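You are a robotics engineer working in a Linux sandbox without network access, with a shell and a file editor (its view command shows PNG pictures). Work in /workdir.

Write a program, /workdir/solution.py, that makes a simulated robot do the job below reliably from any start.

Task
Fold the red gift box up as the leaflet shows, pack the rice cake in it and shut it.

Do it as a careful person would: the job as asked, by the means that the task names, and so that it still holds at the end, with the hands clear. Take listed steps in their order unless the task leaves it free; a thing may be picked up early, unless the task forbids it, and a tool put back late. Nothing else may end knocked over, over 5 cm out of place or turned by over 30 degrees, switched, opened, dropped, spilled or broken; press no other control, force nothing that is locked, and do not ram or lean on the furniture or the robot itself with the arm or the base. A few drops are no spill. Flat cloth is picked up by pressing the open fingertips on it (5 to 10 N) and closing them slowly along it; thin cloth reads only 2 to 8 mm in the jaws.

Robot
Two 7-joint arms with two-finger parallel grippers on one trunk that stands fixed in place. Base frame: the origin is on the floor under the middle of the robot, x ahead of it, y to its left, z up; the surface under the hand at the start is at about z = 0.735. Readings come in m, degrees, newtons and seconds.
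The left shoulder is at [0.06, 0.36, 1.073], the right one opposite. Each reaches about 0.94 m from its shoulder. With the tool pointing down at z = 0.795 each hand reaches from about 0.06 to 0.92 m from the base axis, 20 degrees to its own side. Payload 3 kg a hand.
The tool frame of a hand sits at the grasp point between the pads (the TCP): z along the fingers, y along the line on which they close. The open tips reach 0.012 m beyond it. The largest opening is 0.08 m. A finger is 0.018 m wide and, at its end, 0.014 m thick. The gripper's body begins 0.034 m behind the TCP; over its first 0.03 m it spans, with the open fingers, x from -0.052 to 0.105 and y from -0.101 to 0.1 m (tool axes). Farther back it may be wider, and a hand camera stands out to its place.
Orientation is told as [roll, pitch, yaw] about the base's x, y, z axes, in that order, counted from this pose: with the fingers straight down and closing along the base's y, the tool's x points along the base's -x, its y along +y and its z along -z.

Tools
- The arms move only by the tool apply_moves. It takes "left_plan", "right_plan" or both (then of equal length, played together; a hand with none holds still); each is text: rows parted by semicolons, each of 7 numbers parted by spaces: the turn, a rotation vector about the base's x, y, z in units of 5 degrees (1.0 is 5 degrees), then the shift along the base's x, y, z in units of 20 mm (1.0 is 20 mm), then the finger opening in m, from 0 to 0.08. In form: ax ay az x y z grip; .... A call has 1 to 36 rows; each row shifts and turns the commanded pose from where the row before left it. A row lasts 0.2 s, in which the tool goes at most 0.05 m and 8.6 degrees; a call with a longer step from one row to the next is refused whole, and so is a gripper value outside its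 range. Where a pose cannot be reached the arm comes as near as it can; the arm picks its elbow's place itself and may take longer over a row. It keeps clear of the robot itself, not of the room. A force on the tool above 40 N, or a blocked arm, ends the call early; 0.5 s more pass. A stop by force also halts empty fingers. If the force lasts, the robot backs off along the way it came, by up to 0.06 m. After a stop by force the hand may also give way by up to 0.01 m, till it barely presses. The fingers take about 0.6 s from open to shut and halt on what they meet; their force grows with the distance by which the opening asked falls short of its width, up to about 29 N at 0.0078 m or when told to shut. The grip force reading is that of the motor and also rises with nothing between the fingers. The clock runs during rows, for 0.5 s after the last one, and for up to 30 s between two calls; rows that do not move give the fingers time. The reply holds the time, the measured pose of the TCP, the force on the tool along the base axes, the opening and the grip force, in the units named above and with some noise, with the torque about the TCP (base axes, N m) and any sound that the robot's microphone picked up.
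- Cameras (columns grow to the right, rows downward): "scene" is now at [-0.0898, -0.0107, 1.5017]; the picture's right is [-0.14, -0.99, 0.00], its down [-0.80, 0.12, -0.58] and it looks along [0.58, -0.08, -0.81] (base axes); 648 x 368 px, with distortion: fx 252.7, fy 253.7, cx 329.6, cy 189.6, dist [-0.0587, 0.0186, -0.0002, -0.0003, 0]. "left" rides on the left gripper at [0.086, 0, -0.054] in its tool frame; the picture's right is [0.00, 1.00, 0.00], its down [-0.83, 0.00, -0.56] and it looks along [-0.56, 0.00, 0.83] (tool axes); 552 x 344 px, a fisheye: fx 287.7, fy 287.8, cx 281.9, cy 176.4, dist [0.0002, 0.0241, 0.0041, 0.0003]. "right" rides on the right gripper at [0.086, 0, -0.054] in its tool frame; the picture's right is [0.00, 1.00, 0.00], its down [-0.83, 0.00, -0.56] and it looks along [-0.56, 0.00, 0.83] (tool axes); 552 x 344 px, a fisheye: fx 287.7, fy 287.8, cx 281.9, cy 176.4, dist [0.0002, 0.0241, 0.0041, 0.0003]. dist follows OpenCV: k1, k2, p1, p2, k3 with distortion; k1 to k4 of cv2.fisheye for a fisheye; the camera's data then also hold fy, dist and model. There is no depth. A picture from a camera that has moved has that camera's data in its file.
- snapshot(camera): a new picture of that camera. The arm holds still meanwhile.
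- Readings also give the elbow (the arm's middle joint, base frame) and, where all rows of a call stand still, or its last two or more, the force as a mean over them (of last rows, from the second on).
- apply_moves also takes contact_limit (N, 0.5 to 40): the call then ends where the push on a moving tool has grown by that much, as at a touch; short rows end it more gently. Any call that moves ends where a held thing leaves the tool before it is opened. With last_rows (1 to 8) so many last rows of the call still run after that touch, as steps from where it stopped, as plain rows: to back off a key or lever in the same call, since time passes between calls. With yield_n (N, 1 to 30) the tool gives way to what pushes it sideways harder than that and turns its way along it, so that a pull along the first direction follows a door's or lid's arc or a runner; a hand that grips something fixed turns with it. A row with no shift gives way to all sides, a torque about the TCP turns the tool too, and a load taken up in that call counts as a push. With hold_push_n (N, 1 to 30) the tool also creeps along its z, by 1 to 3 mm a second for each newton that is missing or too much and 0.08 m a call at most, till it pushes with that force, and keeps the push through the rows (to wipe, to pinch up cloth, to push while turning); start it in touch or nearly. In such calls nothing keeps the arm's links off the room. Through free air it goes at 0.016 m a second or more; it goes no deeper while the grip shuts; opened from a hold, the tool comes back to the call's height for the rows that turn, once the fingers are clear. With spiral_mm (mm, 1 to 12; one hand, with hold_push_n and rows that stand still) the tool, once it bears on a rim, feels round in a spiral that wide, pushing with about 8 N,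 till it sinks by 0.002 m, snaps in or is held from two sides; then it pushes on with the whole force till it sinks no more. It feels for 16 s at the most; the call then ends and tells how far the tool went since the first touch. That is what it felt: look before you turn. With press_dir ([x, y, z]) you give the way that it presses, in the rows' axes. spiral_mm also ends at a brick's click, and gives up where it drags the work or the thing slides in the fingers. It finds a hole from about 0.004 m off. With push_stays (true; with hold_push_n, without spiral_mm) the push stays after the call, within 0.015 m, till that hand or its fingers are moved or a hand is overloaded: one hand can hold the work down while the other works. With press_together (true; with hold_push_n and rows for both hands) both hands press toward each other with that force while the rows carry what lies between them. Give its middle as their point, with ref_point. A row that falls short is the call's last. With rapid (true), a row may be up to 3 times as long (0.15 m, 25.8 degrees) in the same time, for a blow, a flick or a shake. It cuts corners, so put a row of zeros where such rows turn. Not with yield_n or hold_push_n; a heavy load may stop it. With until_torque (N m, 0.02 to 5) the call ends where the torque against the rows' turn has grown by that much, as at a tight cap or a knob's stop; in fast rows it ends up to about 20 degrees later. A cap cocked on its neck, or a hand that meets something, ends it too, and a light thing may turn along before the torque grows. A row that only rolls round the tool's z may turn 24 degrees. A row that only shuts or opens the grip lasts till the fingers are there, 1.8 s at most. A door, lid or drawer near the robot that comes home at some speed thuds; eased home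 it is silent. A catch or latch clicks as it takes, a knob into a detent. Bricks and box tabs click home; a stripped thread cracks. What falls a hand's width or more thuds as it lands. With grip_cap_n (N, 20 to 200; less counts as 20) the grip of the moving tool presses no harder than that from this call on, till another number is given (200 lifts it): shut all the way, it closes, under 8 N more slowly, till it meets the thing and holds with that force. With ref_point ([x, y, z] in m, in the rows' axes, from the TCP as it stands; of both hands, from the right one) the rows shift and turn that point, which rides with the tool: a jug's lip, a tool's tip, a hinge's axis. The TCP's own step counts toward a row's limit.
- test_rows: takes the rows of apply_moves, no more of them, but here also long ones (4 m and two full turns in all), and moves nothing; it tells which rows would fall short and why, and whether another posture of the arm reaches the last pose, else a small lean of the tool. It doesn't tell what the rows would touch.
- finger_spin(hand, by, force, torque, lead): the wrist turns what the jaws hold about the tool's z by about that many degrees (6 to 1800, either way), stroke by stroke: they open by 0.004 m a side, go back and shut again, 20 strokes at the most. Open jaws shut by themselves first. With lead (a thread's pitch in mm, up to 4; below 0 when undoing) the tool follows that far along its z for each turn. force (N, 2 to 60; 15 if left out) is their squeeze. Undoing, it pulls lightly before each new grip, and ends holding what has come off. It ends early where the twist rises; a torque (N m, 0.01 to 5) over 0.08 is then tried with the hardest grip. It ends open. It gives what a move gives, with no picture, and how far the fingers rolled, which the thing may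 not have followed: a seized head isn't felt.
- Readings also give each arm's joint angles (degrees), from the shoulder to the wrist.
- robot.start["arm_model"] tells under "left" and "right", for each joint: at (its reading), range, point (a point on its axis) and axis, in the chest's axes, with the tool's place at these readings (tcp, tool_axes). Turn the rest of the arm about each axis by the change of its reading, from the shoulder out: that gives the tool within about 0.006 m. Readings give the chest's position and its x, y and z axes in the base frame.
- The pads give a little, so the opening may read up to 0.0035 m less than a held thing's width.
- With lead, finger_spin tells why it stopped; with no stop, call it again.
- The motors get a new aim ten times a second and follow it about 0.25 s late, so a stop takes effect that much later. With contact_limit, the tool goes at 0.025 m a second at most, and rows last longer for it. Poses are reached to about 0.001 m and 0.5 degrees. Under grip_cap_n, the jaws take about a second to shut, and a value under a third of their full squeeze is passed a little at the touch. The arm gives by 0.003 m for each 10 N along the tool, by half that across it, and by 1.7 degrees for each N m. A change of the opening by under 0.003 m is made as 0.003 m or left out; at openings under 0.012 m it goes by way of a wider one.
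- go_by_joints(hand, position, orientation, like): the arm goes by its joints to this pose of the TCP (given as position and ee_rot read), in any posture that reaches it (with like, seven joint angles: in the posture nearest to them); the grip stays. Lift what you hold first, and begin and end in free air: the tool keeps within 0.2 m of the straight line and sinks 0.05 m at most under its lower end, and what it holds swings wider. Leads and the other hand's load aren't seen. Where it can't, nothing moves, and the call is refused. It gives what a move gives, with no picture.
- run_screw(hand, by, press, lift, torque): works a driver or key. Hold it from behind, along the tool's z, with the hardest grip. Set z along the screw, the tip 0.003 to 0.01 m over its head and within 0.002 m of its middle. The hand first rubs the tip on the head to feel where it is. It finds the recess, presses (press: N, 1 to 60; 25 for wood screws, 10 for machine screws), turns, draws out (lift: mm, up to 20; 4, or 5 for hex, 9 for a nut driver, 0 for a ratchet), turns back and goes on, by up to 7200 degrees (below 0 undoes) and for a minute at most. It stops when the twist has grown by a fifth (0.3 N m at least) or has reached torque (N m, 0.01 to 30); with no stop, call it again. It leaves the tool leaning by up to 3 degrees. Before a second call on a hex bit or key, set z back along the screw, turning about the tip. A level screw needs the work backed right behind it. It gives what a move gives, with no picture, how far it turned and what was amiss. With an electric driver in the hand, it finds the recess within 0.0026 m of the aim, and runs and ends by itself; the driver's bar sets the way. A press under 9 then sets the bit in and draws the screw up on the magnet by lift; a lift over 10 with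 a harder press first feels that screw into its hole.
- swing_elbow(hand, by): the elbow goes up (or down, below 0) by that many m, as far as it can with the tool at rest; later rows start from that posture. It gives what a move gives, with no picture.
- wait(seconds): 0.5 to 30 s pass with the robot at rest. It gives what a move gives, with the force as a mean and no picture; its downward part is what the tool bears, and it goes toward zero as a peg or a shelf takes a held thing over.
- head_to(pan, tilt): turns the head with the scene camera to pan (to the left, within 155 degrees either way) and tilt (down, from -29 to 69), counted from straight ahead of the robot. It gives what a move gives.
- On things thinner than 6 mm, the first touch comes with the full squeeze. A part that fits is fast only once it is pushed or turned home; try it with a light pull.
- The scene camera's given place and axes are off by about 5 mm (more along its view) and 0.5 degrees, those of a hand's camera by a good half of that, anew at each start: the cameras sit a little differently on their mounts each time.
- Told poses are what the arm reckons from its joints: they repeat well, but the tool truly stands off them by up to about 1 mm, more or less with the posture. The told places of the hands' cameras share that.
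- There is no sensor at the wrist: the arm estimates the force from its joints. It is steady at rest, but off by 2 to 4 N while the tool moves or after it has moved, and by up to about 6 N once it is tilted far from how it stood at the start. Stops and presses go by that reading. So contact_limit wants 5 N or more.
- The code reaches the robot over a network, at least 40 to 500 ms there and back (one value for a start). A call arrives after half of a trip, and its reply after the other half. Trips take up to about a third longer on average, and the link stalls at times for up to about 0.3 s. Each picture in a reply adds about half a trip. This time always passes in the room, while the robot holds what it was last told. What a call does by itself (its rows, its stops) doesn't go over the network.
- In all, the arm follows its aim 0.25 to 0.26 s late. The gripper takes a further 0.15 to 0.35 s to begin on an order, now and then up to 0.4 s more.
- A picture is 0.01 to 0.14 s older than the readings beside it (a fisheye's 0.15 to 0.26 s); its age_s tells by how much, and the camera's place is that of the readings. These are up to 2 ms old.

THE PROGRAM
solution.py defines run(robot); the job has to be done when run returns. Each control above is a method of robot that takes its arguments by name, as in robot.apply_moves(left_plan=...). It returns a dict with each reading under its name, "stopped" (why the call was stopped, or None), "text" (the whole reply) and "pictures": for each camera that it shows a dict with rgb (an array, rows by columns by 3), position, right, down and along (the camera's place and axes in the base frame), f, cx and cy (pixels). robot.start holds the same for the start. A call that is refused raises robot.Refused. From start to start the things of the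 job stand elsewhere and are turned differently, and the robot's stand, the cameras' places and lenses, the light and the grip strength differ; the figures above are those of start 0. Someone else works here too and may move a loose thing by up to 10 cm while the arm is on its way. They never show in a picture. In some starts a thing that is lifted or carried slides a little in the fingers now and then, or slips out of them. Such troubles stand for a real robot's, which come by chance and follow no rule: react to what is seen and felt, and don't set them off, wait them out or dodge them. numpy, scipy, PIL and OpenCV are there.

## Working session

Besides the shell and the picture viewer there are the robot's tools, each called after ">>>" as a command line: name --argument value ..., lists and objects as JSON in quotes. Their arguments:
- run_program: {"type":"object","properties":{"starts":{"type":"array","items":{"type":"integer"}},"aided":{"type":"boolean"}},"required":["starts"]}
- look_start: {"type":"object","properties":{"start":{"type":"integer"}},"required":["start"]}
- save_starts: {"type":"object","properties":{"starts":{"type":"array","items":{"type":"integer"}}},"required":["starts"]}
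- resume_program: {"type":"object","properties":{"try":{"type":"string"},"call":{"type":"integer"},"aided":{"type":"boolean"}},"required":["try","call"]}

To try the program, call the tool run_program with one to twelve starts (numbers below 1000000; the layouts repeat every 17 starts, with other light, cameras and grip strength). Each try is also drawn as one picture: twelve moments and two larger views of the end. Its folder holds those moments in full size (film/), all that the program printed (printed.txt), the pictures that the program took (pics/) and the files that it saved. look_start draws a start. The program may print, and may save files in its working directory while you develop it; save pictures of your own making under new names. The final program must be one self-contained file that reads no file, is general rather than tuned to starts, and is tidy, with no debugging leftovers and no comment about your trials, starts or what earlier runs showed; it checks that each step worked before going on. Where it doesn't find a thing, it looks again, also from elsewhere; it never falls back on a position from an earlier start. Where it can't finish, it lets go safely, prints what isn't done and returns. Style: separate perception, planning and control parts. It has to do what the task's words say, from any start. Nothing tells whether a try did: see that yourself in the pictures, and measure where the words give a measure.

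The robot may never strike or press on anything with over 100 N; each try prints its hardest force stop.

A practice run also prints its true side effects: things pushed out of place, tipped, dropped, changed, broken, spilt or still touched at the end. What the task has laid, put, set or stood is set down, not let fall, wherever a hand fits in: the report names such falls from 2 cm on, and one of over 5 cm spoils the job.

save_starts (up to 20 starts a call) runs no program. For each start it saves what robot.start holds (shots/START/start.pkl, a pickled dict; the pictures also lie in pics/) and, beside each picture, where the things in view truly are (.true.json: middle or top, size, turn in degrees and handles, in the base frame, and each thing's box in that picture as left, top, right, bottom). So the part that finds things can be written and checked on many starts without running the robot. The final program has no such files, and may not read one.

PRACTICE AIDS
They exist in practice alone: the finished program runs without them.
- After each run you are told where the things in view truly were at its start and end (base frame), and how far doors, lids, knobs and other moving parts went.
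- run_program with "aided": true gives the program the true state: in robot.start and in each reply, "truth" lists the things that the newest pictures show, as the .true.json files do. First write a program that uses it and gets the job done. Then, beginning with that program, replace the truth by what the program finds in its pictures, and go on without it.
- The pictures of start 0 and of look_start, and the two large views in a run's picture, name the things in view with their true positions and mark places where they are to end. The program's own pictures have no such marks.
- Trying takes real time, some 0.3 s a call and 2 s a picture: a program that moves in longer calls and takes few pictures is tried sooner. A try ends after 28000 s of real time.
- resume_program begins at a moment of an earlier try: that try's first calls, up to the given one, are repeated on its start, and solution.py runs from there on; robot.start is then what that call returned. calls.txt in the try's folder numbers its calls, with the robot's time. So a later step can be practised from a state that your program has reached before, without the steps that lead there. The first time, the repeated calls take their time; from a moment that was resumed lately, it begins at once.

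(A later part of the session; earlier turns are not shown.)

View /workdir/dev/a.png

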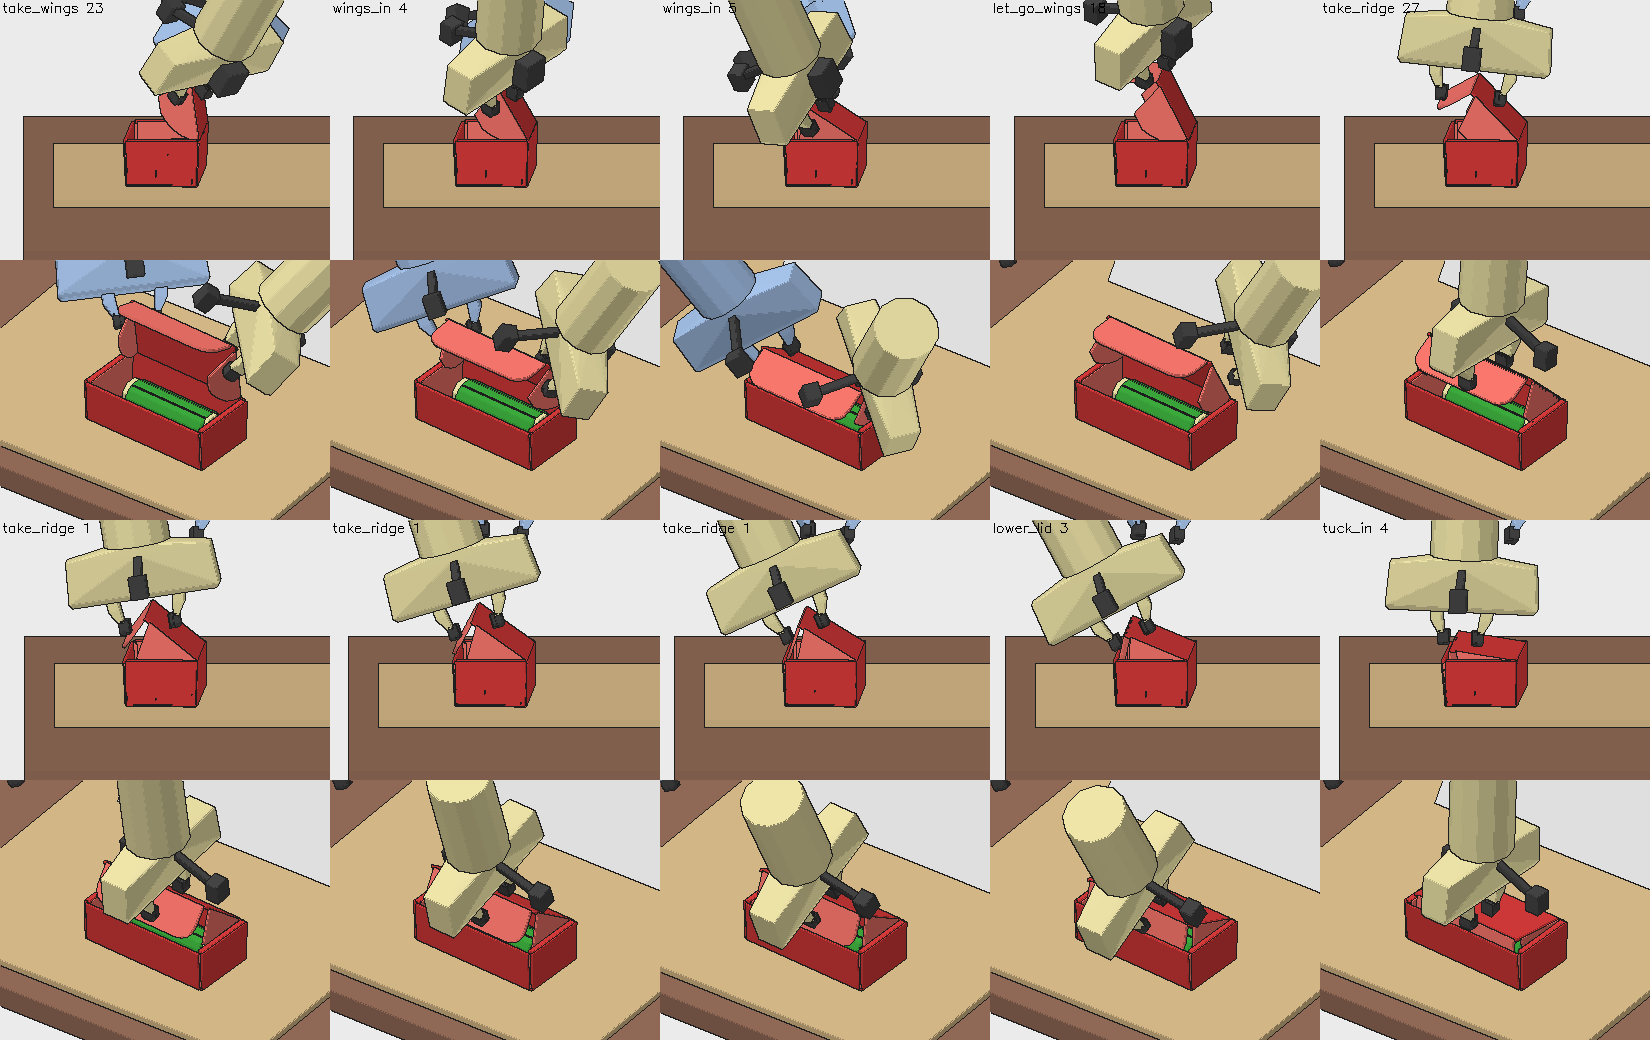

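```bash
cd /workdir; ls; ls dev src runs | head -120; wc -l src/* dev/*.py
```

```text
dev
pics
runs
shots
solution.py
src
start0
dev:
a.png
a_control_old2.py
b.png
b.sh
build.py
c_plan_old.py
c_plan_old2.py
e10.py
e11.py
e12.py
e13.py
e14.py
e15.py
e2.py
e3.py
e4.py
e5.py
e6.py
e7.py
e8.py
e9.py
go.py
k1.py
k2.py
kin.py
kin2.py
lg.py
lib.py
log.jsonl
m1.png
m2.png
model.py
mont.py
o1.py
o2.py
off.py
p1.py
p2.py
r1.py
r10.py
r11.py
r2.py
r3.py
r4.py
r5.py
r6.py
r7.py
r8.py
r9.py
real.py
rect.py
replay.py
s1.py
t1.py
t2.py
t3.py
x.py
z.png

runs:
002_start1
003_start1
004_start1
005_start2
006_start2
007_start2
008_start2
009_start1
010_start1
011_start1
012_start1
013_start1
014_start16
015_start16
016_start16
017_start16
018_start1
019_start1
020_start1
021_start1
022_start1
023_start1
024_start1
025_start1
026_start1
027_start0
027_start2
027_start7
028_start1
028_start16
028_start2
028_start6
029_start16
030_start0
030_start1
030_start16
030_start2
030_start6
031_start0
032_start12
032_start16
032_start5
032_start8
033_start16
034_start12
034_start16
034_start5
034_start8

src:
a_control.py
c_plan.py
   286 src/a_control.py
   413 src/c_plan.py
   146 dev/a_control_old2.py
     8 dev/build.py
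   179 dev/c_plan_old.py
   286 dev/c_plan_old2.py
    18 dev/e10.py
    31 dev/e11.py
    23 dev/e12.py
    22 dev/e13.py
    14 dev/e14.py
    11 dev/e15.py
    12 dev/e2.py
    22 dev/e3.py
    15 dev/e4.py
    21 dev/e5.py
     7 dev/e6.py
    31 dev/e7.py
    29 dev/e8.py
    23 dev/e9.py
     5 dev/go.py
    26 dev/k1.py
     6 dev/k2.py
    38 dev/kin.py
    52 dev/kin2.py
     9 dev/lg.py
    90 dev/lib.py
   248 dev/model.py
    14 dev/mont.py
     3 dev/o1.py
     8 dev/o2.py
    60 dev/off.py
    42 dev/p1.py
   110 dev/p2.py
     7 dev/r1.py
    10 dev/r10.py
    53 dev/r11.py
    19 dev/r2.py
    19 dev/r3.py
    16 dev/r4.py
    24 dev/r5.py
    28 dev/r6.py
    45 dev/r7.py
    83 dev/r8.py
    42 dev/r9.py
    60 dev/real.py
    30 dev/rect.py
    31 dev/replay.py
    38 dev/s1.py
    18 dev/t1.py
    17 dev/t2.py
    19 dev/t3.py
     2 dev/x.py
  2869 total
```

```bash
cd /workdir; cat src/a_control.py
```

```text
"""Fold the gift box as its leaflet shows, pack the rice cake and shut the lid.

Lengths are in mm and angles in degrees unless they go to the robot. Work is planned in the box
frame: origin on the board under the middle of the box floor, u toward the lid, v to the left, z up.
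"""
from collections import namedtuple

import cv2
import numpy as np
from scipy import ndimage, optimize
from scipy.spatial.transform import Rotation

HANDS = ("left", "right")
FINGERS_DOWN = np.diag([-1.0, 1.0, -1.0])
TIP = 12.2  # how far the fingertips reach beyond the TCP

Pose = namedtuple("Pose", "point axes gap")


class Trouble(Exception):
    """A step did not go as planned."""


def turn(axis, angle):
    return Rotation.from_euler(axis, angle, degrees=True).as_matrix()


def cos_sin(angle):
    return np.cos(np.radians(angle)), np.sin(np.radians(angle))


def steps(start, end, size=12):
    return np.linspace(start, end, int(np.ceil(abs(end - start) / size)) + 1)


def angle_between(axes, other):
    return np.degrees(np.arccos(np.clip((np.trace(axes @ other.T) - 1) / 2, -1, 1)))


class Frame:
    """A level frame on the board. Mirrored, it swaps left and right, hands included."""

    def __init__(self, origin, yaw, side=1):
        self.origin, self.yaw, self.side = np.array(origin, float), yaw, side
        self.flip = np.diag([1.0, side, 1.0])
        self.axes = turn("z", yaw) @ self.flip

    def mirrored(self, side=-1):
        return Frame(self.origin, self.yaw, self.side * side)

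    def moved(self, u=0.0, v=0.0, z=0.0, yaw=0.0):
        return Frame(self.to_base((u, v, z)), self.yaw + self.side * yaw, self.side)

    def to_base(self, points):
        return np.asarray(points, float) @ self.axes.T + self.origin

    def from_base(self, points):
        return (np.asarray(points, float) - self.origin) @ self.axes

    def hand(self, name):
        return name if self.side > 0 else HANDS[name == "left"]

    def pose_to_base(self, pose):
        return Pose(self.to_base(pose.point), self.axes @ pose.axes @ self.flip, pose.gap)

    def pose_from_base(self, pose):
        return Pose(self.from_base(pose.point), self.axes.T @ pose.axes @ self.flip, pose.gap)


# ---------------------------------------------------------------------------------------------
# Control
# ---------------------------------------------------------------------------------------------

FAST, BRISK, FOLD, SLOW = 45, 22, 10, 4  # mm a row
ROW_TURN, CALL_ROWS = 8.3, 36
SWIVELS = np.arange(20, 91, 10)

Beat = namedtuple("Beat", "step rows ways free")


def beat(step=FAST, rows=1, **ways):
    """One stretch that both hands play together; each way is a pose or a list of poses."""
    return Beat(step, rows, {hand: [way] if isinstance(way, Pose) else list(way) for hand, way in ways.items()}, False)


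def fly(**ways):
    """A first beat through free air, on which an arm may take up another posture."""
    return beat(**ways)._replace(free=True)


def tilt_and_twist(axes):
    rotation = Rotation.from_matrix(axes @ FINGERS_DOWN)
    _, _, z, w = rotation.as_quat()
    twist = (2 * np.arctan2(z, w) + np.pi) % (2 * np.pi) - np.pi
    return np.append((rotation * Rotation.from_euler("z", -twist)).as_rotvec()[:2], twist)


def blend(start, end, share):
    """A pose between two others; the hand never twists the far way round, where the wrist's range ends."""
    x, y, twist = (1 - share) * tilt_and_twist(start.axes) + share * tilt_and_twist(end.axes)
    axes = (Rotation.from_rotvec([x, y, 0]) * Rotation.from_euler("z", twist)).as_matrix() @ FINGERS_DOWN
    return Pose(start.point + share * (end.point - start.point), axes, end.gap)


def refined(way):
    return [way[0]] + [blend(a, b, share) for a, b in zip(way, way[1:])
                       for share in np.linspace(0, 1, 2 + int(angle_between(a.axes, b.axes) / 20))[1:]]


def rows_along(way, step):
    """How many rows it takes to reach each pose of a way from its first."""
    legs = [max(np.linalg.norm(b.point - a.point) / step, angle_between(a.axes, b.axes) / ROW_TURN, 1e-6)
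            for a, b in zip(way, way[1:])]
    return np.concatenate([[0], np.cumsum(legs)])


def sample(way, marks, count):
    poses = []
    for mark in np.linspace(0, marks[-1], count + 1)[1:]:
        leg = min(np.searchsorted(marks, mark - 1e-9), len(way) - 1)
        poses.append(blend(way[leg - 1], way[leg], (mark - marks[leg - 1]) / (marks[leg] - marks[leg - 1])))
    return poses


def row_text(start, end):
    swing = Rotation.from_matrix(end.axes @ start.axes.T).as_rotvec(degrees=True)
    numbers = [*swing / 5, *(end.point - start.point) / 20, end.gap / 1000]
    return " ".join(f"{number:.5f}" for number in numbers)


class Arm:
    """Kinematics of one arm, for many postures at once."""

    def __init__(self, start, hand):
        model, chest = start["arm_model"][hand], np.array(start["chest position"])
        to_base = np.array(start["chest axes"]).T
        self.home, self.limits = np.radians(model["at"]), np.radians(model["range"]).T
        self.points = (np.array(model["point"]) @ to_base.T + chest) * 1000
        self.axes = np.array(model["axis"]) @ to_base.T
        self.axes /= np.linalg.norm(self.axes, axis=1, keepdims=True)
        self.tcp = (to_base @ model["tcp"] + chest) * 1000
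        self.tool = to_base @ np.array(model["tool_axes"]).T
        self.outward = 1 if hand == "left" else -1

    def forward(self, joints):
        """The joints' points and axes, the TCP and the tool's axes."""
        swing, shift = np.eye(3) + np.zeros((len(joints), 3, 3)), np.zeros((len(joints), 3))
        points, axes = [], []
        for point, axis, angle in zip(self.points, self.axes, (joints - self.home).T):
            points.append(swing @ point + shift)
            axes.append(swing @ axis)
            swing = swing @ Rotation.from_rotvec(angle[:, None] * axis).as_matrix()
            shift = points[-1] - swing @ point
        return np.stack(points, 1), np.stack(axes, 1), swing @ self.tcp + shift, swing @ self.tool

    def reach(self, pose, joints, rounds, plane=None):
        """Least-motion steps toward the pose, as the controller takes them; a plane's normal also places the elbow."""
        for _ in range(rounds):
            points, axes, tcp, tool = self.forward(joints)
            error = np.hstack([(pose.point - tcp) / 300, Rotation.from_matrix(pose.axes @ tool.transpose(0, 2, 1)).as_rotvec()])
            rates = np.dstack([np.cross(axes, tcp[:, None] - points) / 300, axes])
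            if plane is not None:
                lift = np.einsum("njk,nk->nj", np.cross(axes, points[:, 3:4] - points), plane) * (np.arange(7) < 3)
                error = np.column_stack([error, np.einsum("nk,nk->n", points[:, 0] - points[:, 3], plane) / 300])
                rates = np.dstack([rates, lift / 300])
            gram = rates.transpose(0, 2, 1) @ rates + 1e-4 * np.eye(error.shape[1])
            step = (rates @ np.linalg.solve(gram, error[..., None]))[..., 0]
            joints = joints + step / np.maximum(1, np.abs(step).max(1, keepdims=True) / 0.3)
        return joints, np.linalg.norm(error, axis=1)

    def swivel_axes(self, wrist):
        """The outward and upward directions across the line from the shoulder to the wrist."""
        along = wrist - self.points[0]
        level = np.cross([0, 0, 1], along)
        up = np.cross(along, level)
        return self.outward * level / np.linalg.norm(level, axis=-1, keepdims=True), up / np.linalg.norm(up, axis=-1, keepdims=True)

    def swivel(self, joints):
        """How far the elbow is swung outward from upright."""
        points = self.forward(joints)[0]
        out, up = (((points[:, 3] - points[:, 0]) * axis).sum(1) for axis in self.swivel_axes(points[:, 4]))
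        return np.degrees(np.arctan2(out, up))

    def swung(self, pose, joints, swivel):
        """The posture with the tool still at the pose and the elbow swung to that angle."""
        for angle in steps(self.swivel(joints)[0], swivel):
            out, up = self.swivel_axes(self.forward(joints)[0][:, 4])
            c, s = cos_sin(angle)
            joints = self.reach(pose, joints, 5, c * out - s * up)[0]
        return joints

    def elbow_out(self, pose):
        """A posture for the pose from which the elbow can be swung without passing over the shoulder."""
        heading = -self.outward * np.degrees(np.arctan2(*(pose.point - self.points[0])[1::-1]))
        joints = self.reach(pose, np.radians([[heading - 60, 45, 80, 130, -45, 65, 0]]), 30)[0]
        joints = self.swung(pose, joints, SWIVELS[0])
        joints[:, 6] = (joints[:, 6] - self.limits[0, 6]) % (2 * np.pi) + self.limits[0, 6]
        return joints

    def ease(self, joints, poses):
        """How well each posture follows the poses. From 1 on, it is clear of limits and wrist flips and keeps the elbow out."""
        low, high = self.limits.copy()
        low[5], worst = 0, np.full(len(joints), np.inf)
        for pose in poses:
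            before, (joints, error) = joints, self.reach(pose, joints, 3)
            worst = np.min([worst, np.degrees(np.minimum(joints - low, high - joints)).min(1) / 10, 3 - error / 0.004,
                            3.2 - np.degrees(np.abs(joints - before)).max(1) / 10, self.swivel(joints) / 12], axis=0)
        return worst


class Arms:
    """Plays planned beats on the robot and keeps track of where both hands were sent."""

    def __init__(self, robot):
        self.robot, self.reply = robot, robot.start
        self.arm = {hand: Arm(robot.start, hand) for hand in HANDS}
        self.aim = {hand: self.measured(hand) for hand in HANDS}
        self.heard = ""

    def measured(self, hand):
        axes = Rotation.from_euler("xyz", self.reply[hand + "_ee_rot"], degrees=True).as_matrix() @ FINGERS_DOWN
        gap = float(np.clip(self.reply[hand + "_finger_gap"] * 1000, 0, 80))
        return Pose(np.array(self.reply[hand + "_position"]) * 1000, axes, gap)

    def aimed(self, frame):
        return {hand: frame.pose_from_base(self.aim[frame.hand(hand)]) for hand in HANDS}

    def tracks(self, frame, beats):
        """The pose of each hand after every row, beginning with the one it starts from."""
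        tracks = {hand: [self.aim[hand]] for hand in HANDS}
        for step, least, ways, _ in beats:
            ways = {frame.hand(hand): refined([tracks[frame.hand(hand)][-1]] + [frame.pose_to_base(pose) for pose in way])
                    for hand, way in ways.items()}
            marks = {hand: rows_along(way, step) for hand, way in ways.items()}
            count = max([least] + [int(np.ceil(mark[-1] - 0.01)) for mark in marks.values()])
            for hand, track in tracks.items():
                track += sample(ways[hand], marks[hand], count) if hand in ways else [track[-1]] * count
        return tracks

    def play(self, frame, beats, later=(), **options):
        """Later beats are not played, but the elbows are placed to suit them too."""
        free, tracks = beats[0].free, self.tracks(frame, [*beats, *later])
        if free and len(beats) > 1 and min(self.ease(hand, track) for hand, track in tracks.items()) < 1:
            self.play(frame, beats[:1])
            beats = beats[1:]
            tracks = self.tracks(frame, [*beats, *later])
        for hand, track in tracks.items():
            if self.ease(hand, track) < (1 if free else 0.3):
                self.place_elbow(hand, track)
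        self.send(self.tracks(frame, beats), options)

    def send(self, tracks, options):
        for first in range(0, len(tracks["left"]) - 1, CALL_ROWS):
            parts = {hand: track[first:first + CALL_ROWS + 1] for hand, track in tracks.items()}
            moving = [hand for hand, part in parts.items() if part[-1] is not part[0]] or HANDS
            plans = {hand + "_plan": ";".join(map(row_text, parts[hand], parts[hand][1:])) for hand in moving}
            self.reply = self.robot.apply_moves(**plans, **options)
            self.heard += self.reply["text"].partition("heard:")[2]
            self.aim = {hand: part[-1] for hand, part in parts.items()}
            if self.reply["stopped"] or "out of reach" in self.reply["text"]:
                self.aim = {hand: self.measured(hand)._replace(gap=self.aim[hand].gap) for hand in HANDS}
                raise Trouble(self.reply["stopped"] or "a hand fell short")

    def joints(self, hand):
        return np.radians([self.reply[hand + "_joint angles"]])

    def ease(self, hand, track):
        return np.inf if track[-1] is track[0] else self.arm[hand].ease(self.joints(hand), track[1:])[0]

    def place_elbow(self, hand, track):
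        """Swings the elbow, with the tool at rest, to where the arm follows the track best."""
        arm, joints = self.arm[hand], self.joints(hand)
        if arm.swivel(joints)[0] < 4:
            return
        postures = np.vstack([joints] + [arm.swung(track[0], joints, swivel) for swivel in SWIVELS])
        ease = arm.ease(postures, track)
        best = np.argmax(np.minimum(ease, 1.8) + np.r_[0.2, -SWIVELS / 400])
        if best:
            heights = arm.forward(postures)[0][:, 3, 2]
            self.reply = self.robot.swing_elbow(hand=hand, by=float(heights[best] - heights[0]) / 1000)

    def spread_elbows(self):
        for hand, pose in self.aim.items():
            angles = Rotation.from_matrix(pose.axes @ FINGERS_DOWN).as_euler("xyz", degrees=True)
            self.reply = self.robot.go_by_joints(hand=hand, position=list(pose.point / 1000), orientation=list(angles),
                                                 like=list(np.degrees(self.arm[hand].elbow_out(pose)[0])))
```

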